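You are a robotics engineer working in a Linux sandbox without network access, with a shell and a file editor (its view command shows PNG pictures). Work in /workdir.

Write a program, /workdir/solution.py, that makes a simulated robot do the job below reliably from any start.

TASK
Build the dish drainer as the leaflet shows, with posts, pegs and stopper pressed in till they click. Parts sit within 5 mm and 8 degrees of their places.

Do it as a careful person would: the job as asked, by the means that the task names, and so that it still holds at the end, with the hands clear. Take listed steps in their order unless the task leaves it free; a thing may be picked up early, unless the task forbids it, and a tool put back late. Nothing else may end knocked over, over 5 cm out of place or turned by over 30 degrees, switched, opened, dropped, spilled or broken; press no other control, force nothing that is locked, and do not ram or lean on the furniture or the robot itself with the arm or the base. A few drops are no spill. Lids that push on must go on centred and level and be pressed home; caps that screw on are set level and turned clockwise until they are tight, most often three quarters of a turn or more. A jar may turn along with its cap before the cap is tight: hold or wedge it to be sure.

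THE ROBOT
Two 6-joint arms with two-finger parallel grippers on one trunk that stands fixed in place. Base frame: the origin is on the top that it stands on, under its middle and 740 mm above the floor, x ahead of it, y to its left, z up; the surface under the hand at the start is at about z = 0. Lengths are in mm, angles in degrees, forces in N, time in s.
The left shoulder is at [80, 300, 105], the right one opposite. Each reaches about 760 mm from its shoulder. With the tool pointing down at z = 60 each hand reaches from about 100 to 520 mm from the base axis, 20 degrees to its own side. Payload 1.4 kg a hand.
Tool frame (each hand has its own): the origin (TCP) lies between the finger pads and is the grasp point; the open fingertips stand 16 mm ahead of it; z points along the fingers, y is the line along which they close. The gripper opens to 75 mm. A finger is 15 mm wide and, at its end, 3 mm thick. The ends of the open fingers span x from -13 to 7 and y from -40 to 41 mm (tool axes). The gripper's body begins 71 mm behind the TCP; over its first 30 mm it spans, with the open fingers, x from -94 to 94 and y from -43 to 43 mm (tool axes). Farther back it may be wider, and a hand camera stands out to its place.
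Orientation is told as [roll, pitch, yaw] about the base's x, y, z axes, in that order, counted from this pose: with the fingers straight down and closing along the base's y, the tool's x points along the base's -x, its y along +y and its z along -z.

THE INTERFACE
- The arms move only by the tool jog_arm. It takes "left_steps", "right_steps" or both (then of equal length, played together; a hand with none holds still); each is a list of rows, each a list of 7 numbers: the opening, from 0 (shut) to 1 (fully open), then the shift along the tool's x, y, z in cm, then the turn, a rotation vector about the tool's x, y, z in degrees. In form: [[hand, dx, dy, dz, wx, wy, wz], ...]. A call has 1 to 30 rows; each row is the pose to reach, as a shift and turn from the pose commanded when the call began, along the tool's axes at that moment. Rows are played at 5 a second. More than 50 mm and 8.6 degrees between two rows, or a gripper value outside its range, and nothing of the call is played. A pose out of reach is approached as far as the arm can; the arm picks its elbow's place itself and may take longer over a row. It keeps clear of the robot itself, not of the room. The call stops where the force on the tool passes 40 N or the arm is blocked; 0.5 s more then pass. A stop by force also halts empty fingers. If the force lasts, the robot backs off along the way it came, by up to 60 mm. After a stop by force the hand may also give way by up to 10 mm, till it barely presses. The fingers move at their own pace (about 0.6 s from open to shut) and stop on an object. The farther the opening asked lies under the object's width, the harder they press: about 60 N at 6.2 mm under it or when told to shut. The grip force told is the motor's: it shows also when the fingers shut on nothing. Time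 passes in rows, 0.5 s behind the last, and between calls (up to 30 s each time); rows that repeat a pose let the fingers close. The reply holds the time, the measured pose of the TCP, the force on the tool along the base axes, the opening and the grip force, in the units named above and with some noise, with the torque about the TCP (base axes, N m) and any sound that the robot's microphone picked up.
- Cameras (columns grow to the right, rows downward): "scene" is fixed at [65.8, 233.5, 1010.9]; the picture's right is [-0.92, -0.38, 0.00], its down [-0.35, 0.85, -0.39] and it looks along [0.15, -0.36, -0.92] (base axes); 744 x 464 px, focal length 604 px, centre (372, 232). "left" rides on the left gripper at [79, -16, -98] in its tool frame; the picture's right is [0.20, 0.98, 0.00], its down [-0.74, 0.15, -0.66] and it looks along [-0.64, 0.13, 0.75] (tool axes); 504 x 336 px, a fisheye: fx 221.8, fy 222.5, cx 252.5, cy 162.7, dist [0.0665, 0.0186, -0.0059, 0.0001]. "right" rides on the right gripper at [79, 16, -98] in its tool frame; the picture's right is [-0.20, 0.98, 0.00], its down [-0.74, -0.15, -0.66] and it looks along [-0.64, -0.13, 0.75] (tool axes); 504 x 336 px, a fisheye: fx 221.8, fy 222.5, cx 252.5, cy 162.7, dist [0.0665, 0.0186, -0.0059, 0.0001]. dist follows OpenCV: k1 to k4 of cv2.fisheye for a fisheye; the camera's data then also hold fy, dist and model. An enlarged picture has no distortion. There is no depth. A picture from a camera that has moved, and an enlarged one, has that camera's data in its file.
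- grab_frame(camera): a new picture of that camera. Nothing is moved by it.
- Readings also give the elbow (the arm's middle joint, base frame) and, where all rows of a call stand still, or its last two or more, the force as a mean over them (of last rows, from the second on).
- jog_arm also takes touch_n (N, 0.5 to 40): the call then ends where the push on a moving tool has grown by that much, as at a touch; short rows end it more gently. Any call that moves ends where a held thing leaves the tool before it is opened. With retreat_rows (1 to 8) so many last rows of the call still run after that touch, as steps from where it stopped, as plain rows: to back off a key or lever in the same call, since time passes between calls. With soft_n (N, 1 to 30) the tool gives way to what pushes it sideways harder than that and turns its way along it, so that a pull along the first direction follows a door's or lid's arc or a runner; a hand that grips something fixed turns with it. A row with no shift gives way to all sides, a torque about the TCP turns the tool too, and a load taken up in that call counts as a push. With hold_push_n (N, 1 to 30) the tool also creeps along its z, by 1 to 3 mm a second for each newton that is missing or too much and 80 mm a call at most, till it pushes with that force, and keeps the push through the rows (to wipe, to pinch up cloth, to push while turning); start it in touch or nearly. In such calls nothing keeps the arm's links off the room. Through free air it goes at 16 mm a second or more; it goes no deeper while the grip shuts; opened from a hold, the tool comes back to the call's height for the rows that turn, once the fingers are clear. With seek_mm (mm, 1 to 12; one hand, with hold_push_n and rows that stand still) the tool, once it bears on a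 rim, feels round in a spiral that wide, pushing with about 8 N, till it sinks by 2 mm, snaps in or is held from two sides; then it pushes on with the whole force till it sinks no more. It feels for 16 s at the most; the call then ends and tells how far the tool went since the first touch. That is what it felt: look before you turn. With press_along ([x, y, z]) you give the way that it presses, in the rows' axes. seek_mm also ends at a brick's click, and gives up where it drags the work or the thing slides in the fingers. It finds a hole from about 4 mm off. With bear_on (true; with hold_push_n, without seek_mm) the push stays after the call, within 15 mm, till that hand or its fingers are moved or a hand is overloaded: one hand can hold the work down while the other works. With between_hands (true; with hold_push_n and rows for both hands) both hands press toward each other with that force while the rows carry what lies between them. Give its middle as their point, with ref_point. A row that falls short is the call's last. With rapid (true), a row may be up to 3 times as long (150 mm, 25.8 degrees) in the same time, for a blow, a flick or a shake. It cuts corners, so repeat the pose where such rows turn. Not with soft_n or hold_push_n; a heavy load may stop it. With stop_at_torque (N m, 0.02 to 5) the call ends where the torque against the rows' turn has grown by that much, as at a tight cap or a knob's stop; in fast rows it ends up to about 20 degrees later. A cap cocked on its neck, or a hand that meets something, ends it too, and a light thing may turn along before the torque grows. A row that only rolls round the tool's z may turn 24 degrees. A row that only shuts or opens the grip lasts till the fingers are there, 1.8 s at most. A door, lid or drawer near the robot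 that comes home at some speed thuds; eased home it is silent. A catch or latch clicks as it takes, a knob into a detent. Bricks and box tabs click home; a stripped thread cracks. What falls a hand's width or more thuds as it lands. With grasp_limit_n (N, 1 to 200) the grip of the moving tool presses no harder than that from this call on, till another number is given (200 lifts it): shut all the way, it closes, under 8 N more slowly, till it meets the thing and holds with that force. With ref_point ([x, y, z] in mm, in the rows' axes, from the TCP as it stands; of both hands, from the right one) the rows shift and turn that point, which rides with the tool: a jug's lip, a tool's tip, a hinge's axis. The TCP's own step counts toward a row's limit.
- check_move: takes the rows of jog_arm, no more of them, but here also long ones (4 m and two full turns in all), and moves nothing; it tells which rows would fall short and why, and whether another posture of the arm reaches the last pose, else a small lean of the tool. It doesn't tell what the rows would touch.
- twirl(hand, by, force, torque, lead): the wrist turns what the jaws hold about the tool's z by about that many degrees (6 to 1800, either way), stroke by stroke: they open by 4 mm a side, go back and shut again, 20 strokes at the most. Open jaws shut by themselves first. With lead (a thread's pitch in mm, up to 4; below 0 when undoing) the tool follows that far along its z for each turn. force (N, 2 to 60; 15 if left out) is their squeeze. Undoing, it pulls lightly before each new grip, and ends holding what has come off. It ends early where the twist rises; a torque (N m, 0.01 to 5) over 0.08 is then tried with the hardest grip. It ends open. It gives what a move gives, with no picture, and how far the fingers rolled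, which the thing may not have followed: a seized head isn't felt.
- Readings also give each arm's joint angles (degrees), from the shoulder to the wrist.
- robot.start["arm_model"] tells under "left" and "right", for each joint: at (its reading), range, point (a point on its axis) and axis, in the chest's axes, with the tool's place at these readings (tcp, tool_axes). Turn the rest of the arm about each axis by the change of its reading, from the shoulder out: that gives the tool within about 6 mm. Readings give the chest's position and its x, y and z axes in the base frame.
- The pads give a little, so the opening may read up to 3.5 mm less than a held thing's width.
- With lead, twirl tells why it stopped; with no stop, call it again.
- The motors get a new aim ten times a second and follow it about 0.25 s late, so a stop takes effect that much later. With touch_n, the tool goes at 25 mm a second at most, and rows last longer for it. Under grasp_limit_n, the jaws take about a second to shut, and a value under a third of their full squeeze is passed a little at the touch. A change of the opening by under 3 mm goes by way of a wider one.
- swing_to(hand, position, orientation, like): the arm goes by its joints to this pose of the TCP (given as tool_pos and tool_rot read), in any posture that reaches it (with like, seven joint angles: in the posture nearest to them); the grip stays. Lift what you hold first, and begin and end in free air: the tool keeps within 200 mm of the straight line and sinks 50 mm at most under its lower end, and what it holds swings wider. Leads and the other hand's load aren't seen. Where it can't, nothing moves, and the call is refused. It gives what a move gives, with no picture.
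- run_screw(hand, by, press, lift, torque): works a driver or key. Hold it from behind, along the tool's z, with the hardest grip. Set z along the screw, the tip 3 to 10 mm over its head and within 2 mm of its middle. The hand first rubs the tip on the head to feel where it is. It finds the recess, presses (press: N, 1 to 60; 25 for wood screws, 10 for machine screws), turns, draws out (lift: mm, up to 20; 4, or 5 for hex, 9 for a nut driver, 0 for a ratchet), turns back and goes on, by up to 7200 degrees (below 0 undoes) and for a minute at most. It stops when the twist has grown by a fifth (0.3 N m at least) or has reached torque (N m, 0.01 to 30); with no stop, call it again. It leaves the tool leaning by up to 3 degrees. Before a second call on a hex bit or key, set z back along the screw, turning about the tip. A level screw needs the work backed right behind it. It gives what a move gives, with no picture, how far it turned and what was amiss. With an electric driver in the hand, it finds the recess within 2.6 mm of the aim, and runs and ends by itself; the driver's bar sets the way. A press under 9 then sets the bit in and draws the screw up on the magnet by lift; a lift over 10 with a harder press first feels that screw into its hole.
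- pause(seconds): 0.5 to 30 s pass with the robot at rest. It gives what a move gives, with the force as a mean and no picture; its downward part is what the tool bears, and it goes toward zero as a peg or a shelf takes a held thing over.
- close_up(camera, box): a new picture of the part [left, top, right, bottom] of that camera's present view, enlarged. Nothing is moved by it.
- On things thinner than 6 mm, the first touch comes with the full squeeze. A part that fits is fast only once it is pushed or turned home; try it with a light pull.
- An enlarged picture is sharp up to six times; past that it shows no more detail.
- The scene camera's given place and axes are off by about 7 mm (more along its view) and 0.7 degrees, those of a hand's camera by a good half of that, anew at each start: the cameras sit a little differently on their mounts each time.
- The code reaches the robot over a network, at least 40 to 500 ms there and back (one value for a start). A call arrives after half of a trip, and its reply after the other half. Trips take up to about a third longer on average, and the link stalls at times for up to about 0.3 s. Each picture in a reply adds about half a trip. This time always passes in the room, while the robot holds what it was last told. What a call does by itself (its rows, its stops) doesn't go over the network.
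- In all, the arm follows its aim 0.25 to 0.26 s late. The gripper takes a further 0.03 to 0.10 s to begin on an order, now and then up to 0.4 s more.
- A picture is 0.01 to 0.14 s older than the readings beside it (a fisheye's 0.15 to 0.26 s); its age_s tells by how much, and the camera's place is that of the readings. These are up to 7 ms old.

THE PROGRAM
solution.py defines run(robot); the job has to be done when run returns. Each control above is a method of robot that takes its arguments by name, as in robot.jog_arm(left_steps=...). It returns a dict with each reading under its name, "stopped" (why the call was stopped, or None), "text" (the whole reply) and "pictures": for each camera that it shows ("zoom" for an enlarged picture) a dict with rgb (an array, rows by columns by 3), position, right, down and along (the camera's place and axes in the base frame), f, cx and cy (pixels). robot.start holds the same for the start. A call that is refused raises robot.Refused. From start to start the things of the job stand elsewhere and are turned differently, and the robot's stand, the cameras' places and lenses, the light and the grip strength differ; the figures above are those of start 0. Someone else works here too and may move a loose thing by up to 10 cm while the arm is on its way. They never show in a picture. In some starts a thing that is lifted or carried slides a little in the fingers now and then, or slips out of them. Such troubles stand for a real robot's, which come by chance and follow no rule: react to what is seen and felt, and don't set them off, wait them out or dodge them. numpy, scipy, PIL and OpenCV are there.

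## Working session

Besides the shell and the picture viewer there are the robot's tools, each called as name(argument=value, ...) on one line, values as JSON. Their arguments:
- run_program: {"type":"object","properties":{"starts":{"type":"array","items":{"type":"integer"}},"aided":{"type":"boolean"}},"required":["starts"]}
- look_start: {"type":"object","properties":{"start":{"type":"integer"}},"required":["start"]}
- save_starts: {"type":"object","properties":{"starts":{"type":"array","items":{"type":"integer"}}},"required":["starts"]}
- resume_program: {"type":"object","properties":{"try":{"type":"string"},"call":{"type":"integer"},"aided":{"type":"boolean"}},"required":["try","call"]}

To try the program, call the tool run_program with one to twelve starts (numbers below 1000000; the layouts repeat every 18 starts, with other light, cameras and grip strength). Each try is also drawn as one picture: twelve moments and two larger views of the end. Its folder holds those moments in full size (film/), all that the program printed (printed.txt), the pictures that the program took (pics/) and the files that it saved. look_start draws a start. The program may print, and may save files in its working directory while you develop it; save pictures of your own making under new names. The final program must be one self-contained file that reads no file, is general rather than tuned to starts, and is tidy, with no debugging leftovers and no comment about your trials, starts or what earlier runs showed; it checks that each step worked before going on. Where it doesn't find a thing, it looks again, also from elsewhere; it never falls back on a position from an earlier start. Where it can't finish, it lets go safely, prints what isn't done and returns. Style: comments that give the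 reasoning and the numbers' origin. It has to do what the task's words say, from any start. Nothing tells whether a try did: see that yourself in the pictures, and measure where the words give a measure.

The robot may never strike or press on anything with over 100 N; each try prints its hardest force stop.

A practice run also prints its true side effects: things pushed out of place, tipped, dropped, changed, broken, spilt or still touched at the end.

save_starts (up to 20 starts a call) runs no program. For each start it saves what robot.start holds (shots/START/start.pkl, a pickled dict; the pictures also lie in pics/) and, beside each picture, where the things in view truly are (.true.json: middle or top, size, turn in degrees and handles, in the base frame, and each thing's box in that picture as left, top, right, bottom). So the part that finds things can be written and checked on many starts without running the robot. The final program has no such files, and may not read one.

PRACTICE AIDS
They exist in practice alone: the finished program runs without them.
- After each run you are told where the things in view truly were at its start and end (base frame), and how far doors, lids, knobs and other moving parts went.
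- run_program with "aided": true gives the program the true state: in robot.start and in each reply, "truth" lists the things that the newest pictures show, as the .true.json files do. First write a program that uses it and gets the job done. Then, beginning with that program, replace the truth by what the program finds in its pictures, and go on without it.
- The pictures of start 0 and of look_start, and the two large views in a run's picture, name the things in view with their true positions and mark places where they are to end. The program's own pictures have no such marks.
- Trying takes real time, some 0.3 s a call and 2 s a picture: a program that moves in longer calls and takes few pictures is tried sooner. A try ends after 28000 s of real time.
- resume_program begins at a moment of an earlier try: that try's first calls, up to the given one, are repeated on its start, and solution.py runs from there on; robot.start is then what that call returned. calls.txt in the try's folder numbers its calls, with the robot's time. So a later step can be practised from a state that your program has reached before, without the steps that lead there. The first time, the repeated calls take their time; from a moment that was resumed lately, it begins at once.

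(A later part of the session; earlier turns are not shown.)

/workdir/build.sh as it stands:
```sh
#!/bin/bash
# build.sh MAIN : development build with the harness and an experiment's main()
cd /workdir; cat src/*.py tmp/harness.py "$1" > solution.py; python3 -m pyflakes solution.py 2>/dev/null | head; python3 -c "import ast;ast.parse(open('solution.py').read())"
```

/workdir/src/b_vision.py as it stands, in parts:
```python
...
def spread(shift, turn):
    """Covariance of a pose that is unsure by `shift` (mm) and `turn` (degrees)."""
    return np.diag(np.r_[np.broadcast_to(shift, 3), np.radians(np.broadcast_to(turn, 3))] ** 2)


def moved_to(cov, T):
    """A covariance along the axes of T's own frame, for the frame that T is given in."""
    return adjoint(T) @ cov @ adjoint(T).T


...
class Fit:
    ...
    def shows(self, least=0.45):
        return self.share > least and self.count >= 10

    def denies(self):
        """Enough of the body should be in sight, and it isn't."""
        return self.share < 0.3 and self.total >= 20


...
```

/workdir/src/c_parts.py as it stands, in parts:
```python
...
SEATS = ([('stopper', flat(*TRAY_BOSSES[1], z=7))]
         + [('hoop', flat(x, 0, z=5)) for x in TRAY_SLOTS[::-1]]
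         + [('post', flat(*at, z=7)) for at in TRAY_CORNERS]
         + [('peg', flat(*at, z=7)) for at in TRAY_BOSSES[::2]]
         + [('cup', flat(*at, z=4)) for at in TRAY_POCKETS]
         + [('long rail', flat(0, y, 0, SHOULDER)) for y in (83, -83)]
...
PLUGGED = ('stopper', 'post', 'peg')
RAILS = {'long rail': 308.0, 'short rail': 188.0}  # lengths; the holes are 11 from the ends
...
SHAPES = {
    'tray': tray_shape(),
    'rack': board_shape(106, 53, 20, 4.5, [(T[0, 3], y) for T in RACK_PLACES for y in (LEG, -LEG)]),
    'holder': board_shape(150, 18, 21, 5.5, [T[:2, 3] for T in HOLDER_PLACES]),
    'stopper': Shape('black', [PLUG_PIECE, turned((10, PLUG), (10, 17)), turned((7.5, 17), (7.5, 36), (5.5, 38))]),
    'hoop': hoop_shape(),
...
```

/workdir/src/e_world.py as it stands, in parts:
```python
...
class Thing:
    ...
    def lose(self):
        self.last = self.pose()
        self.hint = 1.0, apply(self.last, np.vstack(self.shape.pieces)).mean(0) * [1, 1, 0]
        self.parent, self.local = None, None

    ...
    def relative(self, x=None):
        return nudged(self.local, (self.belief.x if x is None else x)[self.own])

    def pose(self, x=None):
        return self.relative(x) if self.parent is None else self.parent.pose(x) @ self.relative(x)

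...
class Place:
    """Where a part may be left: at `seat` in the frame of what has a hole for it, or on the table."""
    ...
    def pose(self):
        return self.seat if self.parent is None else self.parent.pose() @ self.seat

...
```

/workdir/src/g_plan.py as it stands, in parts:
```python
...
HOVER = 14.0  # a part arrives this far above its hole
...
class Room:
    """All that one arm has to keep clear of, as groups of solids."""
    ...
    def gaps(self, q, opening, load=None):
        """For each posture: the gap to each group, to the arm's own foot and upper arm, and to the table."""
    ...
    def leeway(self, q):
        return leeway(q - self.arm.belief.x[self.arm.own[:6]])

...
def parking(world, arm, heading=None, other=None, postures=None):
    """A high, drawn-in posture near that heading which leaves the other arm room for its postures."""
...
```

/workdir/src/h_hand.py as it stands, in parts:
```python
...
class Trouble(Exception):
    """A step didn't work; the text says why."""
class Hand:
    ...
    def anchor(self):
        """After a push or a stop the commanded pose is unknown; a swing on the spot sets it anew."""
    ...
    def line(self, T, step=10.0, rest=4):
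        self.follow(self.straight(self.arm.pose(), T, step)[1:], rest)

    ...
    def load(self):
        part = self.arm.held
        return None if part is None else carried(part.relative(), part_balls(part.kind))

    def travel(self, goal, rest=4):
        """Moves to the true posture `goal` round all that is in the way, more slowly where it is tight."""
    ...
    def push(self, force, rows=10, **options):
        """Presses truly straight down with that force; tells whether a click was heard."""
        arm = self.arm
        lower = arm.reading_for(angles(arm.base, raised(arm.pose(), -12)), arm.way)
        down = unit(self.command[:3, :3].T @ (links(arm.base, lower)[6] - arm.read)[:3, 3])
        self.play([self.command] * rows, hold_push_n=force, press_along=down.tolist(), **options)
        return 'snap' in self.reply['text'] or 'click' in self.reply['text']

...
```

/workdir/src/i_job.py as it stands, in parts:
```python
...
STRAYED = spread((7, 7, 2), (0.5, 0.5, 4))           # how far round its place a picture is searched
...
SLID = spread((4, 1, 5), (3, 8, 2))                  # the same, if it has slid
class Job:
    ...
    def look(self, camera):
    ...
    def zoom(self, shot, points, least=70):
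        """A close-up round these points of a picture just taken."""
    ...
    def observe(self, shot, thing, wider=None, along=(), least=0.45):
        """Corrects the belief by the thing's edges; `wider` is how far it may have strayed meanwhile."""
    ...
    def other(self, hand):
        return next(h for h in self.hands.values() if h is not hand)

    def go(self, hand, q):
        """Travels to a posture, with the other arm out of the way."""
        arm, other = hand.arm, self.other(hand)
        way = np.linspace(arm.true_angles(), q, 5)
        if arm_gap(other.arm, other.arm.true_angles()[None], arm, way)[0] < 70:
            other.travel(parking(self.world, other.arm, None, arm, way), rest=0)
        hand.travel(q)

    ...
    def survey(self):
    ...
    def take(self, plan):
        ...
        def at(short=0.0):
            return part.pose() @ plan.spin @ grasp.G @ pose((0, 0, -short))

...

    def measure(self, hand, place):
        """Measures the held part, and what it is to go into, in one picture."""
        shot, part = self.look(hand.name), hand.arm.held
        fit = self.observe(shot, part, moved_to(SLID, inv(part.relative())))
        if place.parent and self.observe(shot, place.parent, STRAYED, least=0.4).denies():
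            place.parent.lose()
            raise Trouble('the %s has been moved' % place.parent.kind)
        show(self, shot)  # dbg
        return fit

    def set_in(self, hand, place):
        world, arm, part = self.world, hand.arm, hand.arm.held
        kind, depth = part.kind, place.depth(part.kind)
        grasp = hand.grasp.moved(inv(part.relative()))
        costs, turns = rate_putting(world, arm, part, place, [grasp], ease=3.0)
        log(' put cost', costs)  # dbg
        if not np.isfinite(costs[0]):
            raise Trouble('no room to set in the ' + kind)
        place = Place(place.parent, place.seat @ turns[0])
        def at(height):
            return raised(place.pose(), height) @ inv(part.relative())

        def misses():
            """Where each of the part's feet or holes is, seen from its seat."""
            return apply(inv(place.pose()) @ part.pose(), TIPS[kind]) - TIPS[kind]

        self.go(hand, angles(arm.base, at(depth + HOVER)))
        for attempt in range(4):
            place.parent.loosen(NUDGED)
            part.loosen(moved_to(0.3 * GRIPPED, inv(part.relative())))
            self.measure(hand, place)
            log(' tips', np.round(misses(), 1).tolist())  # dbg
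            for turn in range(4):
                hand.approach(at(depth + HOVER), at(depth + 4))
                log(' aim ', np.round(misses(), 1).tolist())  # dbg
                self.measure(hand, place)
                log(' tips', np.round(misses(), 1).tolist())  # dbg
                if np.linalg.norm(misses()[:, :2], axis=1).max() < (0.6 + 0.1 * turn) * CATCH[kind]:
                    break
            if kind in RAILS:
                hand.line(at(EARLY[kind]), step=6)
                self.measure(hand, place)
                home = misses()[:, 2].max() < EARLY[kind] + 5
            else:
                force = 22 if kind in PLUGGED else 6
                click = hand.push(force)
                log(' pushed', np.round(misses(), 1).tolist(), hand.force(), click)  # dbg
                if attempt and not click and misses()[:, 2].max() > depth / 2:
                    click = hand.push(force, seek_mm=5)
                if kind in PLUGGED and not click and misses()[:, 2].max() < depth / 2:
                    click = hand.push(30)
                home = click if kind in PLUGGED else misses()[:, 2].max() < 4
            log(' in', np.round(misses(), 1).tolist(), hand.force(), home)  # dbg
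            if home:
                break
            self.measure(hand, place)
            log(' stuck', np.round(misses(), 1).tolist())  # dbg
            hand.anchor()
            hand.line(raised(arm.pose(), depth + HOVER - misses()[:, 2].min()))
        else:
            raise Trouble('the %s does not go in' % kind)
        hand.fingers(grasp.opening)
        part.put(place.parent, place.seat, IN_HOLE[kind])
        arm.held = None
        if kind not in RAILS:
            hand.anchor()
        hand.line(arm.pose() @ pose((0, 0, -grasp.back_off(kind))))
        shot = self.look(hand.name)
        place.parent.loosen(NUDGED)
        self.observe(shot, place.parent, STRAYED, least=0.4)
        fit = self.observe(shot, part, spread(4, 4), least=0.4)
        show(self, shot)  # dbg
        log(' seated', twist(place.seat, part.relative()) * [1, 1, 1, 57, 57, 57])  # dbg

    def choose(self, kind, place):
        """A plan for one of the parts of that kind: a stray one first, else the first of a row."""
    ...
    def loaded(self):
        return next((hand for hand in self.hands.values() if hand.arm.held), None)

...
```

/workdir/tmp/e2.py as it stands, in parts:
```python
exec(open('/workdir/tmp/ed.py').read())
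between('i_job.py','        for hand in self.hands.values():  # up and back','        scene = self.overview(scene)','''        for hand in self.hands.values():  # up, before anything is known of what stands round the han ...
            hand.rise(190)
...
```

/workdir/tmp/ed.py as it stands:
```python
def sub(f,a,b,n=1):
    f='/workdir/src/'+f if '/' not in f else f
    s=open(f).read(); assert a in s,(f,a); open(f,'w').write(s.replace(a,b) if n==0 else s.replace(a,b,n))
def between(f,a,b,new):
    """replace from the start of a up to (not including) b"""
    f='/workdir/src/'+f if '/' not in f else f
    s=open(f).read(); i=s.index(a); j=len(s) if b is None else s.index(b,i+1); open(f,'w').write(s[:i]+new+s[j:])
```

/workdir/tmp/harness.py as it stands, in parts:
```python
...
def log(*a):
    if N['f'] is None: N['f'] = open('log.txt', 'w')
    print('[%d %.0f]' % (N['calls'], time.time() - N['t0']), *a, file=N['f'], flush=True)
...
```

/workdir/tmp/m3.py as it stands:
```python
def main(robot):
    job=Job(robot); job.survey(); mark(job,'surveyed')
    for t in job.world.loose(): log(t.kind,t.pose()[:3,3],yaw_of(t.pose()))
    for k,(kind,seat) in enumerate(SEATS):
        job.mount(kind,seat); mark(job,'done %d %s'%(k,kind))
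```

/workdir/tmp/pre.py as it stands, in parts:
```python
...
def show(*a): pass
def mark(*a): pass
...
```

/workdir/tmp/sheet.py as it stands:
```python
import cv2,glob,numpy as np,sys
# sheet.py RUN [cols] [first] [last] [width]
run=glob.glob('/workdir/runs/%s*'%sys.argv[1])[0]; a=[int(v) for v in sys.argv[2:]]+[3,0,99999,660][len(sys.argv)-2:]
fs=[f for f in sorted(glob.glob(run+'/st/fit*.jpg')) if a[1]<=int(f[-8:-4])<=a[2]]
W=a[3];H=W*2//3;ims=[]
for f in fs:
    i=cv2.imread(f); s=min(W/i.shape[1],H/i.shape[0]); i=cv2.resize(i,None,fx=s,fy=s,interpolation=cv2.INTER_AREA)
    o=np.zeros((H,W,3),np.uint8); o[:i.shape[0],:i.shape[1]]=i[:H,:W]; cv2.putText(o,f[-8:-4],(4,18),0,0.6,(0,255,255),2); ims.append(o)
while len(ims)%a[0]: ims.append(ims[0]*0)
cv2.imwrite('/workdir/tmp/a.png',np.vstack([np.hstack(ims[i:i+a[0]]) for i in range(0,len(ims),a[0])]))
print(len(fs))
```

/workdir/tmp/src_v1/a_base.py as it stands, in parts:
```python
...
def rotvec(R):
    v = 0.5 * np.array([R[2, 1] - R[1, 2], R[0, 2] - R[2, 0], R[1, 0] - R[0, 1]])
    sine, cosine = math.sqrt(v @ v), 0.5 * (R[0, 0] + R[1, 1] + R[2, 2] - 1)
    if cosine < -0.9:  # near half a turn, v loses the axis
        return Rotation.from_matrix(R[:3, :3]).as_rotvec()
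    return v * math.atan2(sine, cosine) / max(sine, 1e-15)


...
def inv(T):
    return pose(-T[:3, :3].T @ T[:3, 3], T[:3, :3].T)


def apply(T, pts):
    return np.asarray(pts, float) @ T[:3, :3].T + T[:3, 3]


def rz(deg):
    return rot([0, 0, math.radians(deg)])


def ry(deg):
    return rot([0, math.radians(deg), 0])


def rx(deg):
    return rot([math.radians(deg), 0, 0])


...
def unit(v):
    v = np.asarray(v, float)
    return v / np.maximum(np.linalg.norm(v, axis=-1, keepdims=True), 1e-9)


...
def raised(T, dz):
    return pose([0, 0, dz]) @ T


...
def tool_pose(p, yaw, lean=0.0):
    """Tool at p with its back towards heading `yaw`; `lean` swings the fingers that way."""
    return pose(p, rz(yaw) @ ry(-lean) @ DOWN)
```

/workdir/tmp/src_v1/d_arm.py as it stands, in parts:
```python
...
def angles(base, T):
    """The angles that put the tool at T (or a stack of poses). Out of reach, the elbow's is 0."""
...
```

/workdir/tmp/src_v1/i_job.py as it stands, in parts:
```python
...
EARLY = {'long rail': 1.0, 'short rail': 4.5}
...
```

View /workdir/tmp/a.png

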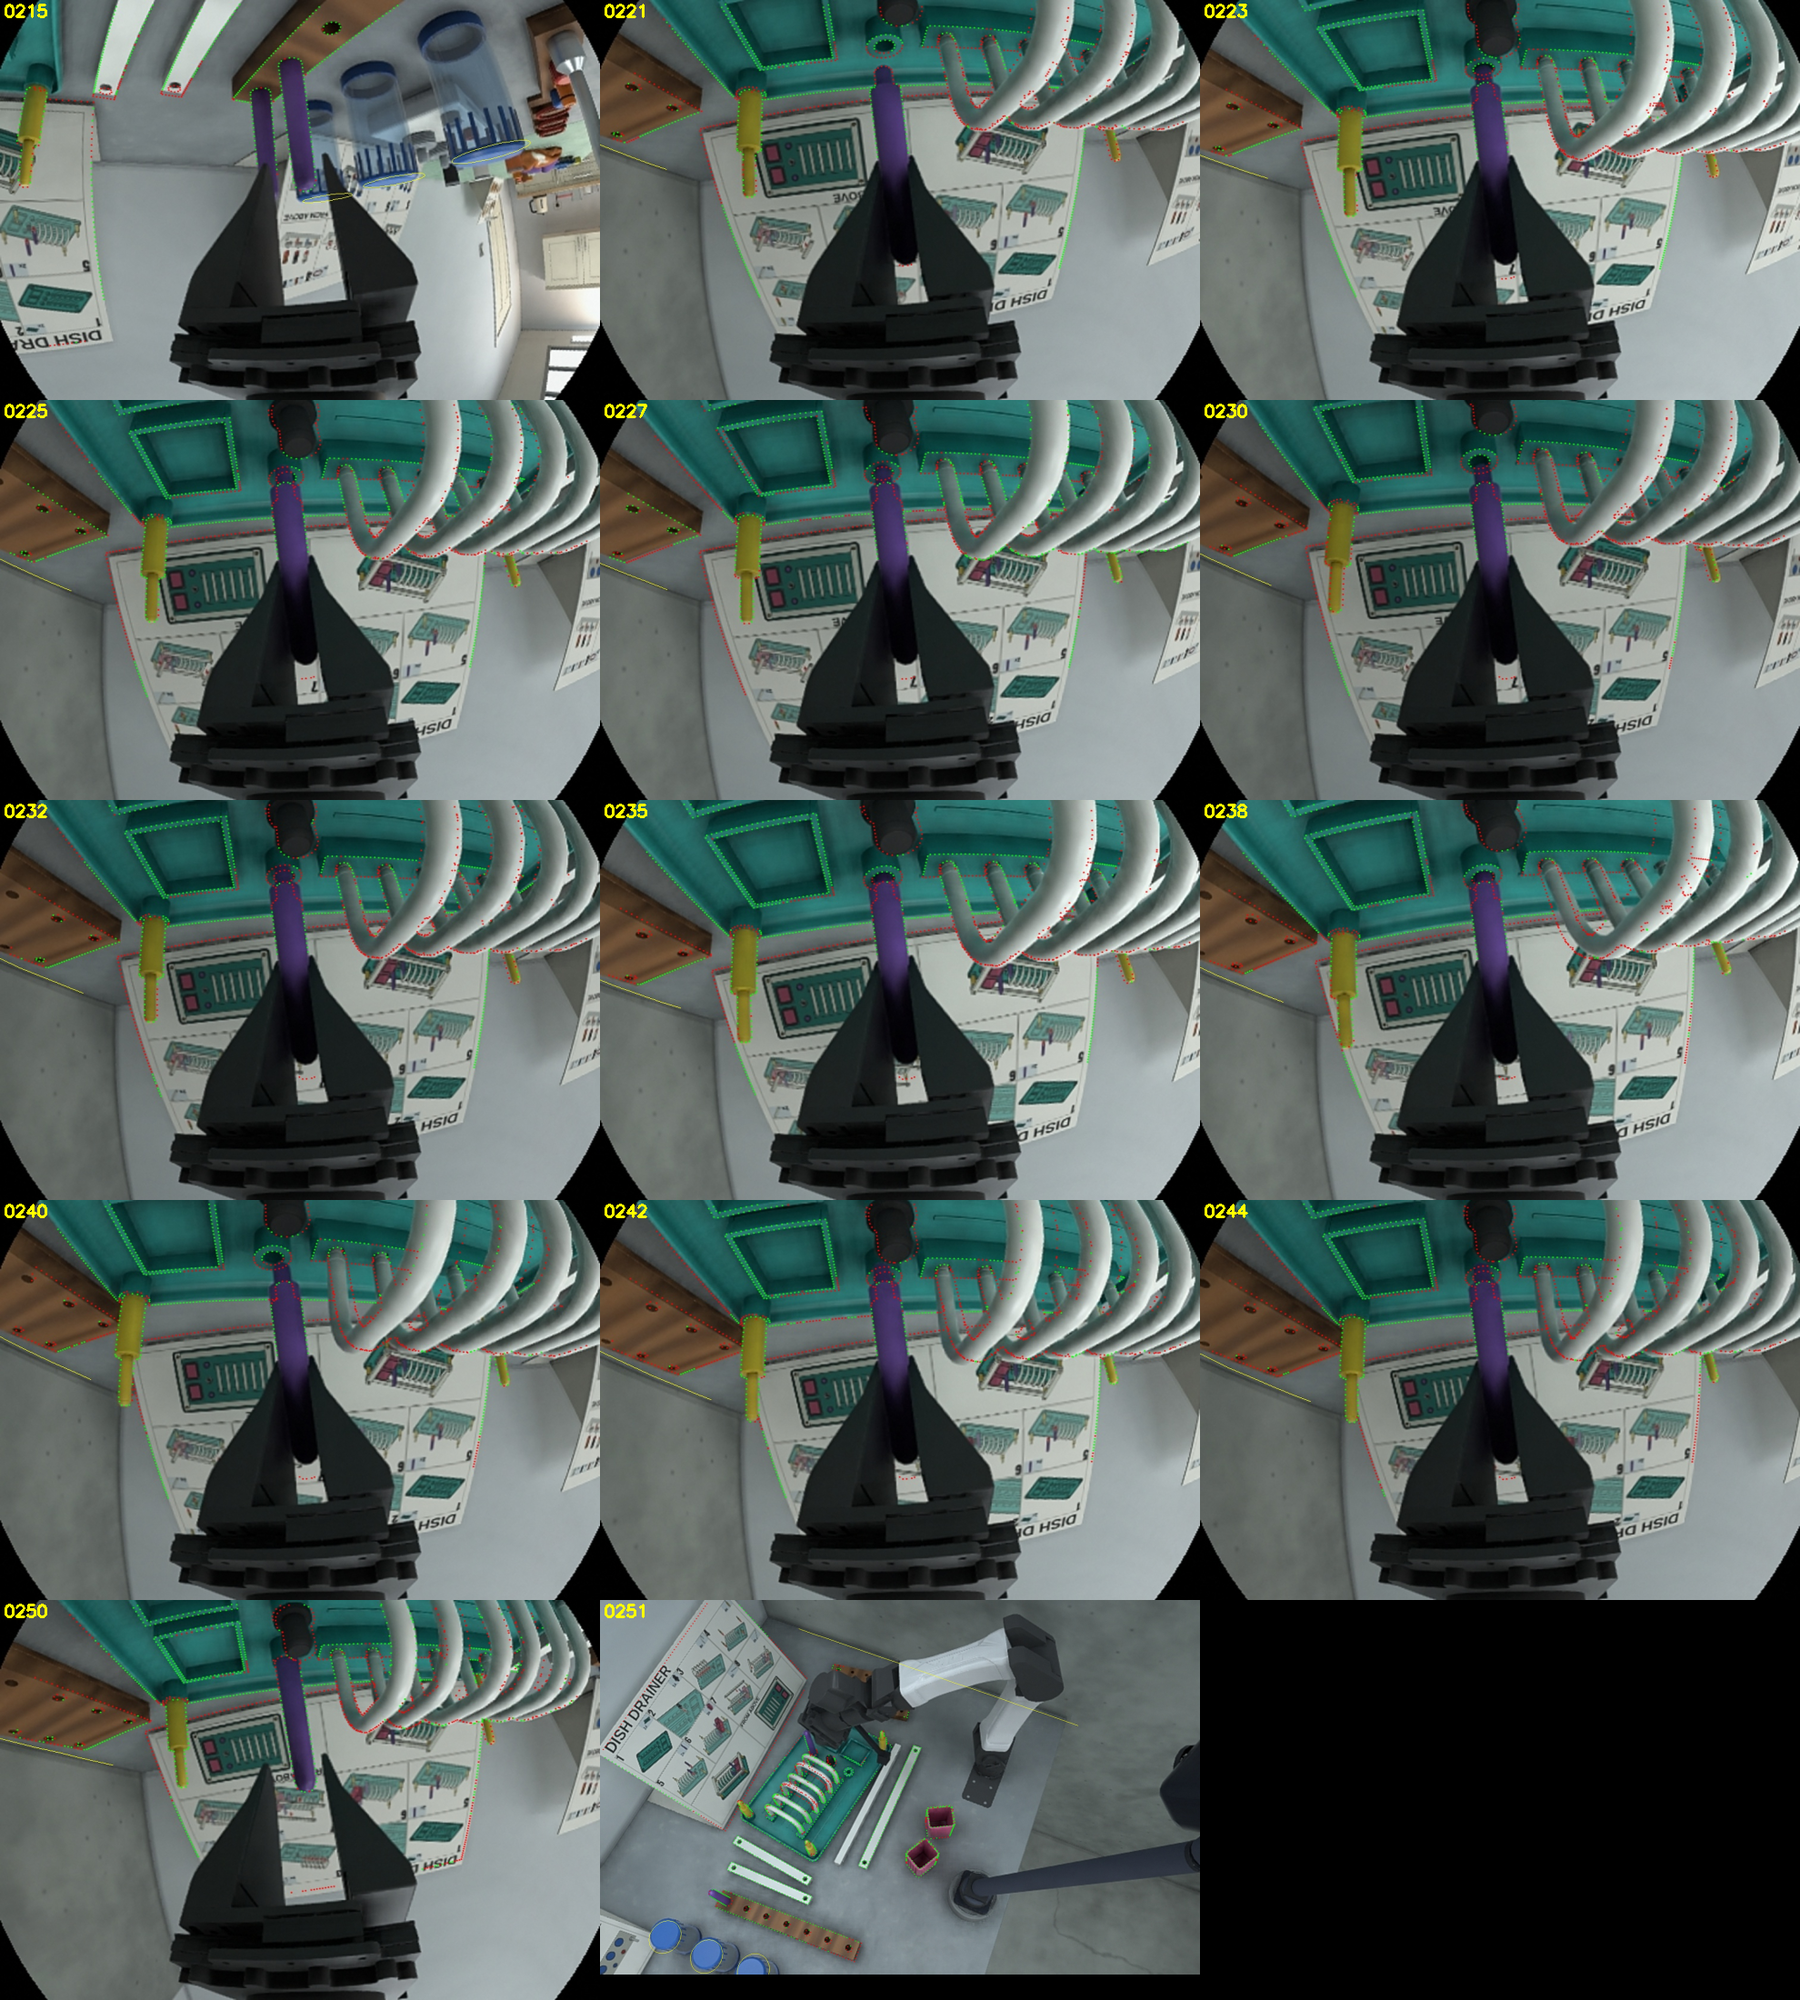

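```bash
cd /workdir; cat > tmp/timing.py <<'EOF'
import pickle,sys,glob,numpy as np
rec=pickle.load(open(glob.glob('/workdir/runs/%s*'%sys.argv[1])[0]+'/rec.pkl','rb')); a,b=int(sys.argv[2]),int(sys.argv[3]); last=0
for n,k,args,r,dt in rec:
    rows=len(args.get('left_steps',args.get('right_steps',[])))
    if a<=n<=b: print(n,k,rows,'sim %.1f real %.1f'%(r.get('t',last)-last,dt),{x:y for x,y in args.items() if 'steps' not in x and x in('camera','hold_push_n')})
    last=r.get('t',last)
EOF
python3 tmp/timing.py 016 86 120; python3 tmp/sheet.py 016 3 16 65
```

```text
86 grab_frame 0 sim 0.0 real 1.9 {'camera': 'right'}
87 grab_frame 0 sim 0.0 real 2.0 {'camera': 'scene'}
88 jog_arm 24 sim 8.0 real 5.8 {}
89 grab_frame 0 sim 0.0 real 1.8 {'camera': 'right'}
90 jog_arm 11 sim 4.1 real 2.9 {}
91 jog_arm 2 sim 1.4 real 1.7 {}
92 jog_arm 3 sim 1.4 real 2.3 {}
93 jog_arm 30 sim 7.2 real 6.6 {}
94 jog_arm 2 sim 1.3 real 1.6 {}
95 grab_frame 0 sim 0.0 real 1.6 {'camera': 'right'}
96 jog_arm 8 sim 3.5 real 3.0 {}
97 grab_frame 0 sim 0.0 real 2.1 {'camera': 'right'}
98 jog_arm 8 sim 3.2 real 3.4 {}
99 grab_frame 0 sim 0.0 real 1.5 {'camera': 'right'}
100 jog_arm 10 sim 3.7 real 4.5 {'hold_push_n': 6}
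101 jog_arm 2 sim 2.2 real 3.4 {}
102 swing_to 0 sim 1.1 real 1.1 {}
103 jog_arm 8 sim 2.4 real 1.7 {}
104 grab_frame 0 sim 0.0 real 1.8 {'camera': 'right'}
105 grab_frame 0 sim 0.0 real 1.9 {'camera': 'scene'}
106 jog_arm 26 sim 8.6 real 4.2 {}
107 grab_frame 0 sim 0.0 real 1.5 {'camera': 'right'}
108 jog_arm 11 sim 3.9 real 2.6 {}
109 jog_arm 2 sim 1.4 real 1.5 {}
110 jog_arm 3 sim 1.5 real 2.2 {}
111 jog_arm 30 sim 7.2 real 10.3 {}
112 jog_arm 2 sim 1.2 real 1.7 {}
113 grab_frame 0 sim 0.0 real 1.5 {'camera': 'right'}
114 jog_arm 8 sim 3.5 real 4.3 {}
115 grab_frame 0 sim 0.0 real 1.6 {'camera': 'right'}
116 jog_arm 10 sim 3.7 real 4.5 {'hold_push_n': 6}
117 jog_arm 2 sim 2.2 real 3.4 {}
118 swing_to 0 sim 1.1 real 0.6 {}
119 jog_arm 8 sim 2.5 real 1.5 {}
120 grab_frame 0 sim 0.0 real 1.4 {'camera': 'right'}
17
```

View /workdir/tmp/a.png

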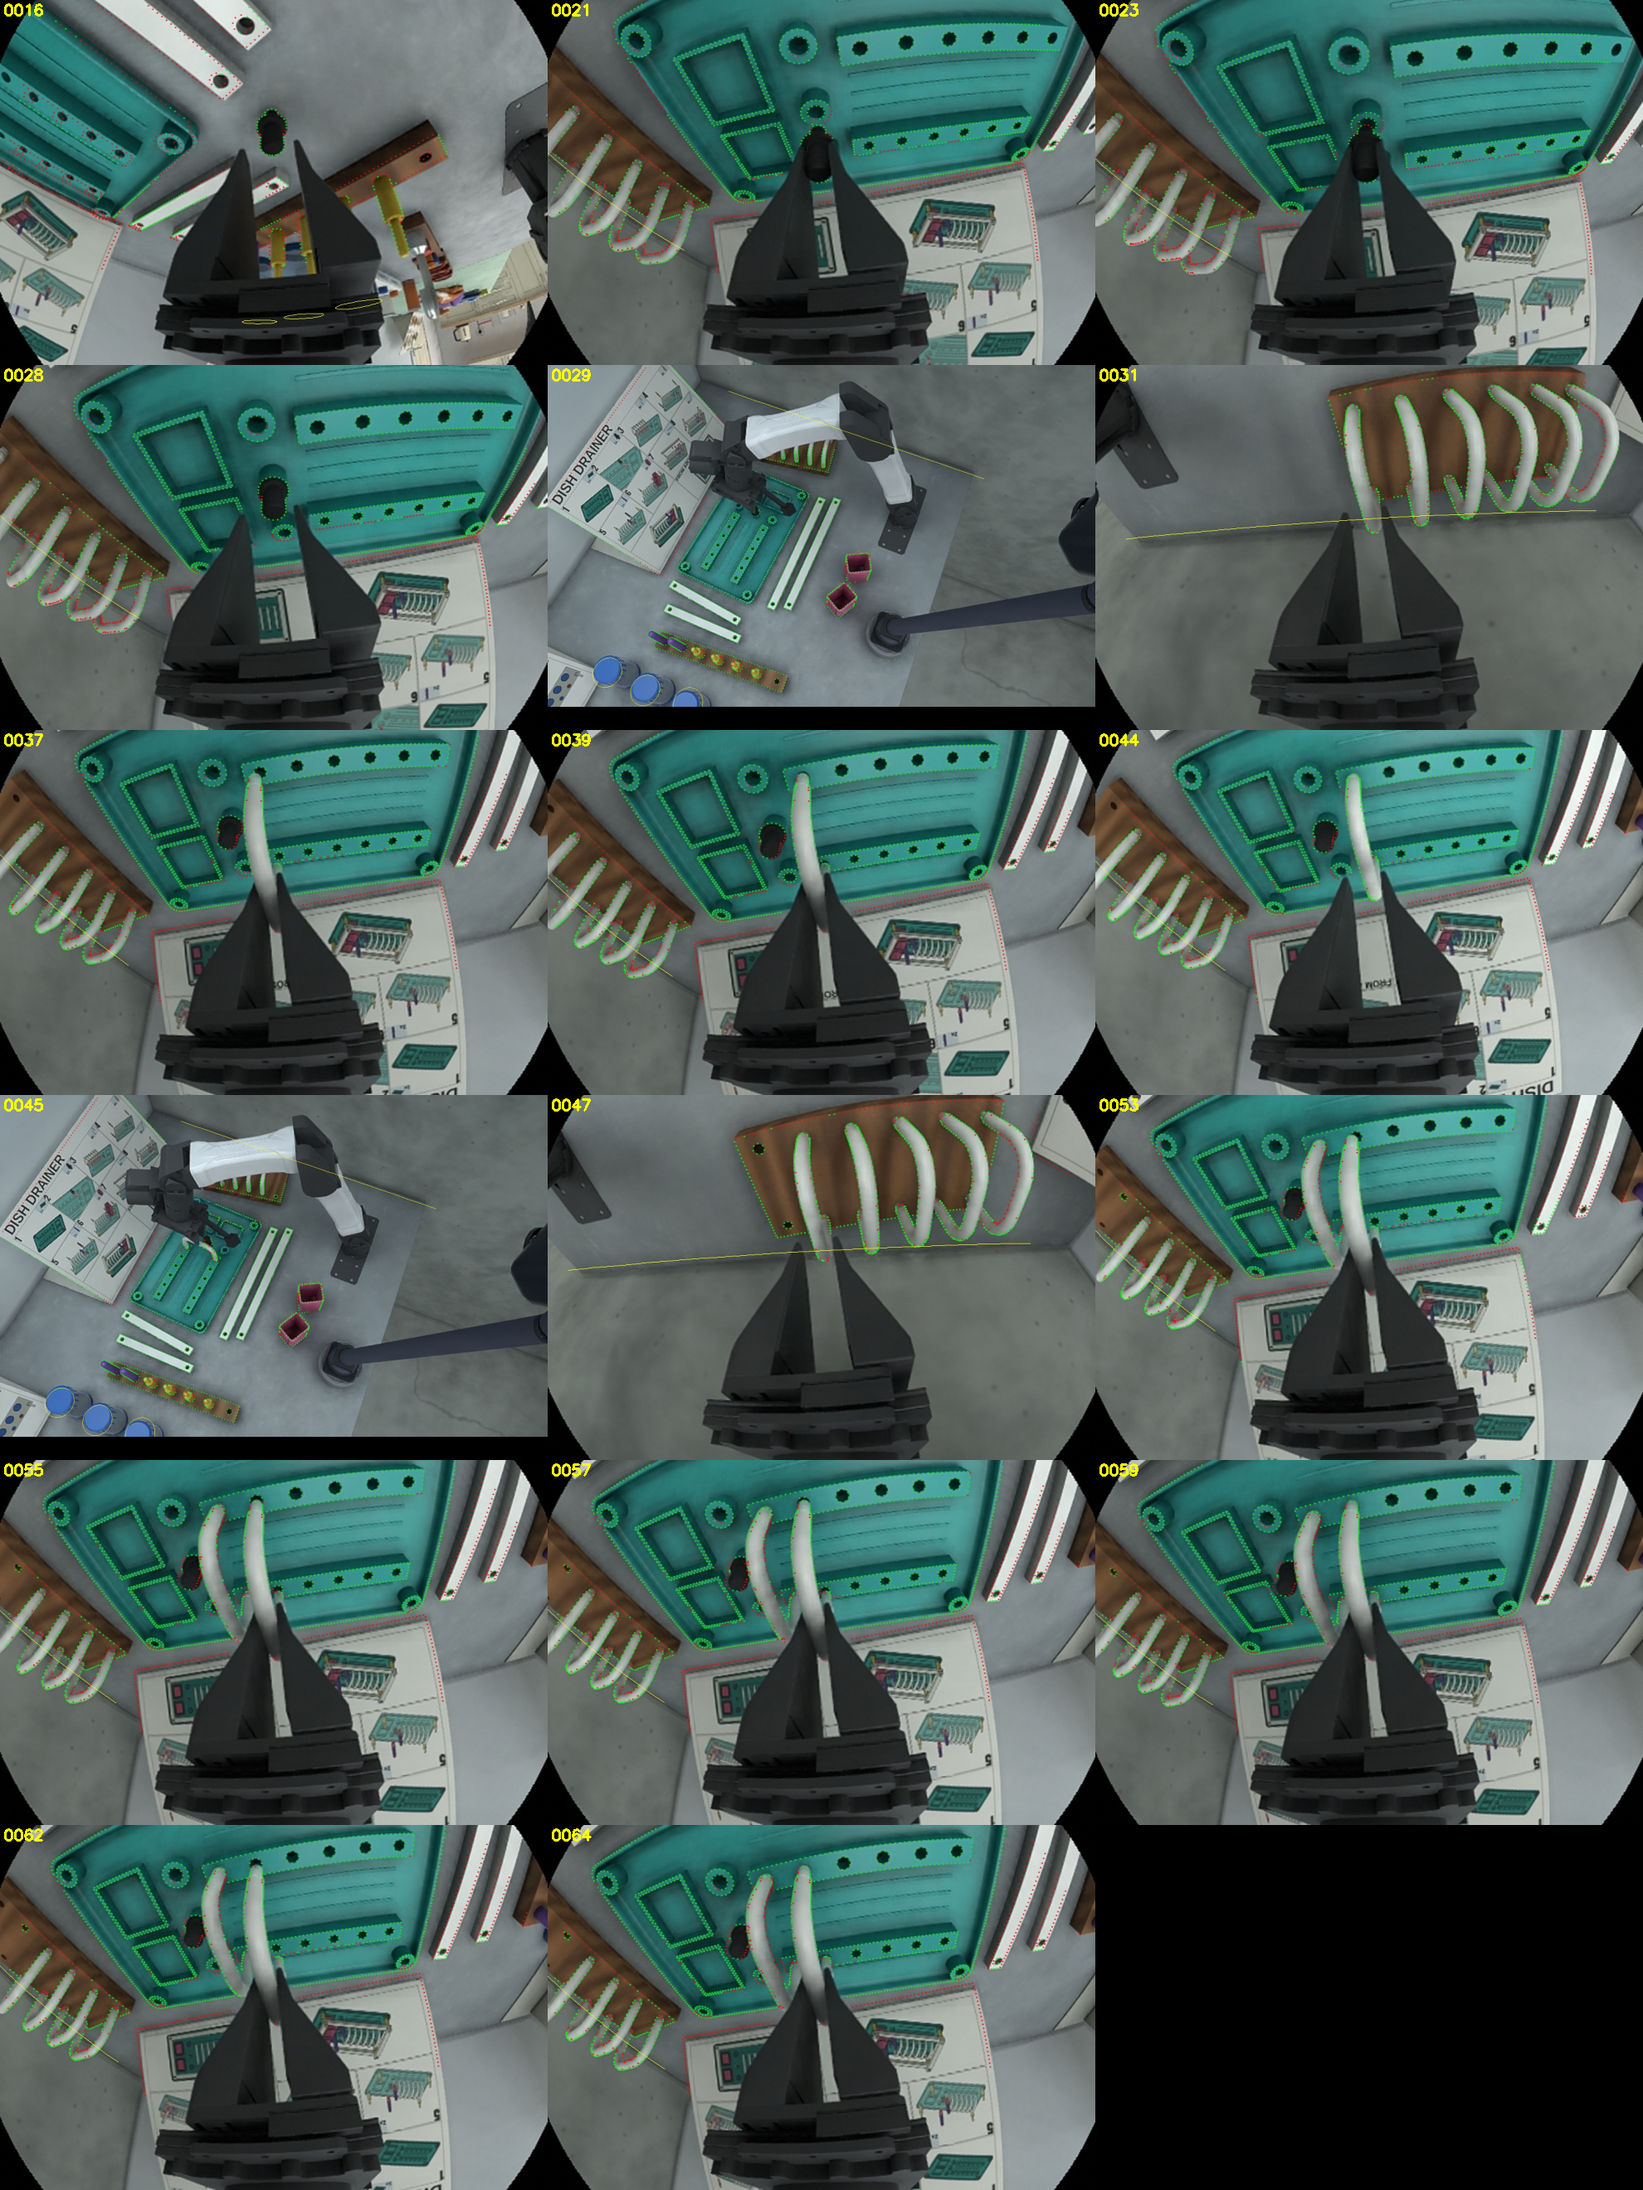

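```bash
cd /workdir; cat > tmp/e3.py <<'EOF'
exec(open('/workdir/tmp/ed.py').read())
between('i_job.py','    def measure(self, hand, place):','    def set_in(','''    def measure(self, hand, place, load=True):
        """Measures what the held part is to go into and, with `load`, that part itself."""
        shot, part = self.look(hand.name), hand.arm.held
        if load:
            self.observe(shot, part, moved_to(SLID, inv(part.relative())))
        if place.parent and self.observe(shot, place.parent, STRAYED, least=0.4).denies():
            place.parent.lose()
            raise Trouble('the %s has been moved' % place.parent.kind)
        show(self, shot)  # dbg

''')
sub('i_job.py','''                self.measure(hand, place)
                log(' tips\'''','''                self.measure(hand, place, kind in RAILS)
                log(' tips\'''')
between('i_job.py','''                force = 22 if kind''','''            log(' in', np.round''','''                click = hand.push(5)  # lightly at first: a hard push on the rim bends the wrist aside
                log(' pushed', np.round(misses(), 1).tolist(), hand.force(), click)  # dbg
                if misses()[:, 2].max() > depth - 5:
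                    click = hand.push(8, seek_mm=5)
                    log(' sought', np.round(misses(), 1).tolist(), hand.force(), click)  # dbg
                for force in (20, 30) if kind in PLUGGED else ():
                    if not click and misses()[:, 2].max() < depth - 5:
                        click = hand.push(force, rows=5)
                home = click if kind in PLUGGED else misses()[:, 2].max() < 4
''')
sub('i_job.py','''            self.measure(hand, place)
            log(' stuck', np.round(misses(), 1).tolist())  # dbg
            hand.anchor()
            hand.line(raised(arm.pose(), depth + HOVER - misses()[:, 2].min()))
''','''            hand.anchor()
            hand.line(raised(arm.pose(), depth + HOVER - min(misses()[:, 2].min(), depth / 2)))
''')
sub('i_job.py','''                hand.line(at(EARLY[kind]), step=6)
''','''                hand.line(at(depth - 6), step=4)
                self.measure(hand, place)  # dbg
                log(' half', np.round(misses(), 1).tolist(), hand.force())  # dbg
                hand.line(at(EARLY[kind]), step=6)
''')
sub('i_job.py','fit = self.observe(shot, part, spread(4, 4), least=0.4)','fit = self.observe(shot, part, least=0.4)')
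EOF
python3 tmp/e3.py
cat > tmp/m5.py <<'EOF'
def side_views(job,hand,point,n,dist=150):
    w=job.world; arm=hand.arm; rng=np.random.default_rng(0); N=20000
    looks=Rotation.from_euler('ZYZ',np.c_[rng.uniform(0,2*np.pi,N),np.pi-np.radians(rng.uniform(55,110,N)),rng.uniform(0,2*np.pi,N)]).as_matrix()
    C=np.tile(np.eye(4),(N,1,1)); C[:,:3,3]=point-looks[:,:,2]*dist; C[:,:3,:3]=looks@rx(-24)
    T=C@inv(arm.camera.local); q=angles(arm.base,T); room=Room(w,arm)
    ok=np.flatnonzero((room.leeway(q)>8)&(T[:,2,3]>150))[:400]; ok=ok[room.gaps(q[ok],75).min(1)>25]
    d=looks[ok,:,2]; m=unit(d.mean(0)); side=np.cross([0,0,1],m); s=d@side+0*d[:,2]
    o=np.argsort(s); log('views',len(ok),s.min(),s.max())
    return [q[ok[o[int(f*(len(o)-1))]]] for f in np.linspace(0.05,0.95,n)]
def present(job,hand):
    w=job.world; part=hand.arm.held; other=job.other(hand); s=hand.arm.side
    job.go(hand,angles(hand.arm.base,tool_pose((300,s*60,250 if part.kind!='stopper' else 230),-s*(0 if part.kind=='hoop' else 40),25)))
    pts=lambda:apply(part.pose(),np.vstack(SHAPES[part.kind].pieces))
    shot=job.look(hand.name); show(job,shot); z=job.zoom(shot,pts()[shot.shows(pts())]); show(job,z); log('OWN',part.kind,shot.no,z.no)
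    for q in side_views(job,other,pts().mean(0),2,190 if part.kind in('hoop','cup') else 165):
        other.grip=75; other.travel(q); shot=job.look(other.name); show(job,shot); z=job.zoom(shot,pts(),90); show(job,z); log('SIDE',part.kind,shot.no,z.no)
    other.travel(parking(w,other.arm,30*other.arm.side),rest=0)
def main(robot):
    job=Job(robot); job.survey(); mark(job,'surveyed'); w=job.world
    for k in (0,1,11,13,8,10,16):
        kind,seat=SEATS[k]; place=Place(w.tray,seat); plan=job.choose(kind,place); log('PLAN',kind,plan.arm.name,plan.cost,plan.grasp.G[:3,3],plan.grasp.G[:3,2])
        job.take(plan); hand=job.loaded()
        if k not in(10,16):
            try: present(job,hand)
            except Exception as e: log('present failed',repr(e))
        mark(job,'held %d'%k); job.set_in(hand,place); mark(job,'done %d %s'%(k,kind))
    # how near may the hands come to each other?
    L,R=job.hands['left'],job.hands['right']; L.grip=R.grip=25
    job.go(R,angles(R.arm.base,tool_pose((300,-5,260),60,45)))
    for spin in (90,0):
        goal=R.arm.read@pose((0,0,22))@pose(R=ry(-90 if spin==0 else -90)@rz(spin))
        goal=pose(R.arm.read[:3,3]+22*R.arm.read[:3,2])@tool_pose((0,0,0),-60,45)@pose(R=rz(spin))
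        L.travel(angles(L.arm.base,goal@pose((0,0,-110))))
        D=[inv(L.command)@goal@pose((0,0,-d)) for d in np.arange(100,-20,-5)]
        r=robot.check_move(left_steps=[[1/3,*(d[:3,3]/10),*np.degrees(rotvec(d))] for d in D]); log('CHECK',spin,r['text'])
EOF
./build.sh tmp/m5.py; python3 - <<'EOF'
exec(open('/workdir/tmp/pre.py').read())
for k,(kind,s) in enumerate(SEATS): print(k,kind,s[:3,3])
EOF
```

```text
0 stopper [51.  0.  7.]
1 hoop [17.  0.  5.]
2 hoop [-10.   0.   5.]
3 hoop [-37.   0.   5.]
4 hoop [-64.   0.   5.]
5 hoop [-91.   0.   5.]
6 hoop [-118.    0.    5.]
7 post [143.  83.   7.]
8 post [143. -83.   7.]
9 post [-143.   83.    7.]
10 post [-143.  -83.    7.]
11 peg [51. 48.  7.]
12 peg [ 51. -48.   7.]
13 cup [104.  34.   4.]
14 cup [104. -34.   4.]
15 long rail [ 0. 83. 61.]
16 long rail [  0. -83.  61.]
17 short rail [143.   0.  75.]
18 short rail [-143.    0.   75.]
```

run_program(starts=[7], aided=true)

```text
start 7: the program ran to its end; ended at 552 s after 242 calls; force stops 0; side effects: dr long1 is still touched; picture: runs/017_start7/film.png
truly, at the start (base frame, mm): drip tray middle [389.0, -220.0, 11.0], turned -86.0 degrees; plate hoop middle [316.0, -458.0, 47.0], turned 0.0 degrees; plate hoop middle [352.0, -458.0, 47.0], turned 0.0 degrees; plate hoop middle [388.0, -458.0, 47.0], turned 0.0 degrees; plate hoop middle [424.0, -458.0, 47.0], turned 0.0 degrees; plate hoop middle [460.0, -458.0, 47.0], turned 0.0 degrees; plate hoop middle [496.0, -458.0, 47.0], turned 0.0 degrees; cutlery cup middle [415.0, -565.0, 40.0], turned 111.0 degrees; cutlery cup middle [191.0, -487.0, 40.0], turned 15.0 degrees; long rail middle [240.0, -158.0, 7.0], turned 88.0 degrees; short rail middle [410.0, -19.0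, 7.0], turned -2.0 degrees; long rail middle [171.0, -214.0, 7.0], turned 95.0 degrees; short rail middle [386.0, 31.0, 7.0], turned -1.0 degrees; corner post middle [206.0, 80.0, 50.0], turned 91.0 degrees; corner post middle [250.0, 80.0, 50.0], turned 91.0 degrees; corner post middle [294.0, 81.0, 50.0], turned 91.0 degrees
truly, at the end (base frame, mm): drip tray middle [390.0, -226.0, 11.0], turned -84.0 degrees; plate hoop middle [391.0, -242.0, 47.0], turned 96.0 degrees; plate hoop middle [352.0, -458.0, 47.0], turned 0.0 degrees; plate hoop middle [388.0, -458.0, 47.0], turned 0.0 degrees; plate hoop middle [424.0, -458.0, 47.0], turned 0.0 degrees; plate hoop middle [460.0, -458.0, 47.0], turned 0.0 degrees; plate hoop middle [496.0, -458.0, 47.0], turned 0.0 degrees; cutlery cup middle [415.0, -565.0, 40.0], turned 111.0 degrees; cutlery cup middle [434.0, -325.0, 45.0], turned 95.0 degrees; long rail middle [240.0, -158.0, 7.0], turned 88.0 degrees; short rail middle [410.0, -19.0, 7.0], turned -2.0 degrees; long rail middle [319.0, -285.0, 109.0], turned 97.0 degrees; short rail middle [386.0, 31.0, 7.0], turned -1.0 degrees; corner post middle [322.0, -377.0, 50.0], turned 67.0 degrees; corner post middle [292.0, -92.0, 50.0], turned 51.0 degrees; glass peg middle [443.0, -271.0, 60.0], turned 51.0 degrees
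Traceback (most recent call last):
  File "solution.py", line 2137, in run
    try: main(spy)
         ~~~~^^^^^
  File "solution.py", line 2166, in main
    mark(job,'held %d'%k); job.set_in(hand,place); mark(job,'done %d %s'%(k,kind))
                           ~~~~~~~~~~^^^^^^^^^^^^
  File "solution.py", line 2024, in set_in
    raise Trouble('the %s does not go in' % kind)
sol.Trouble: the long rail does not go in
```

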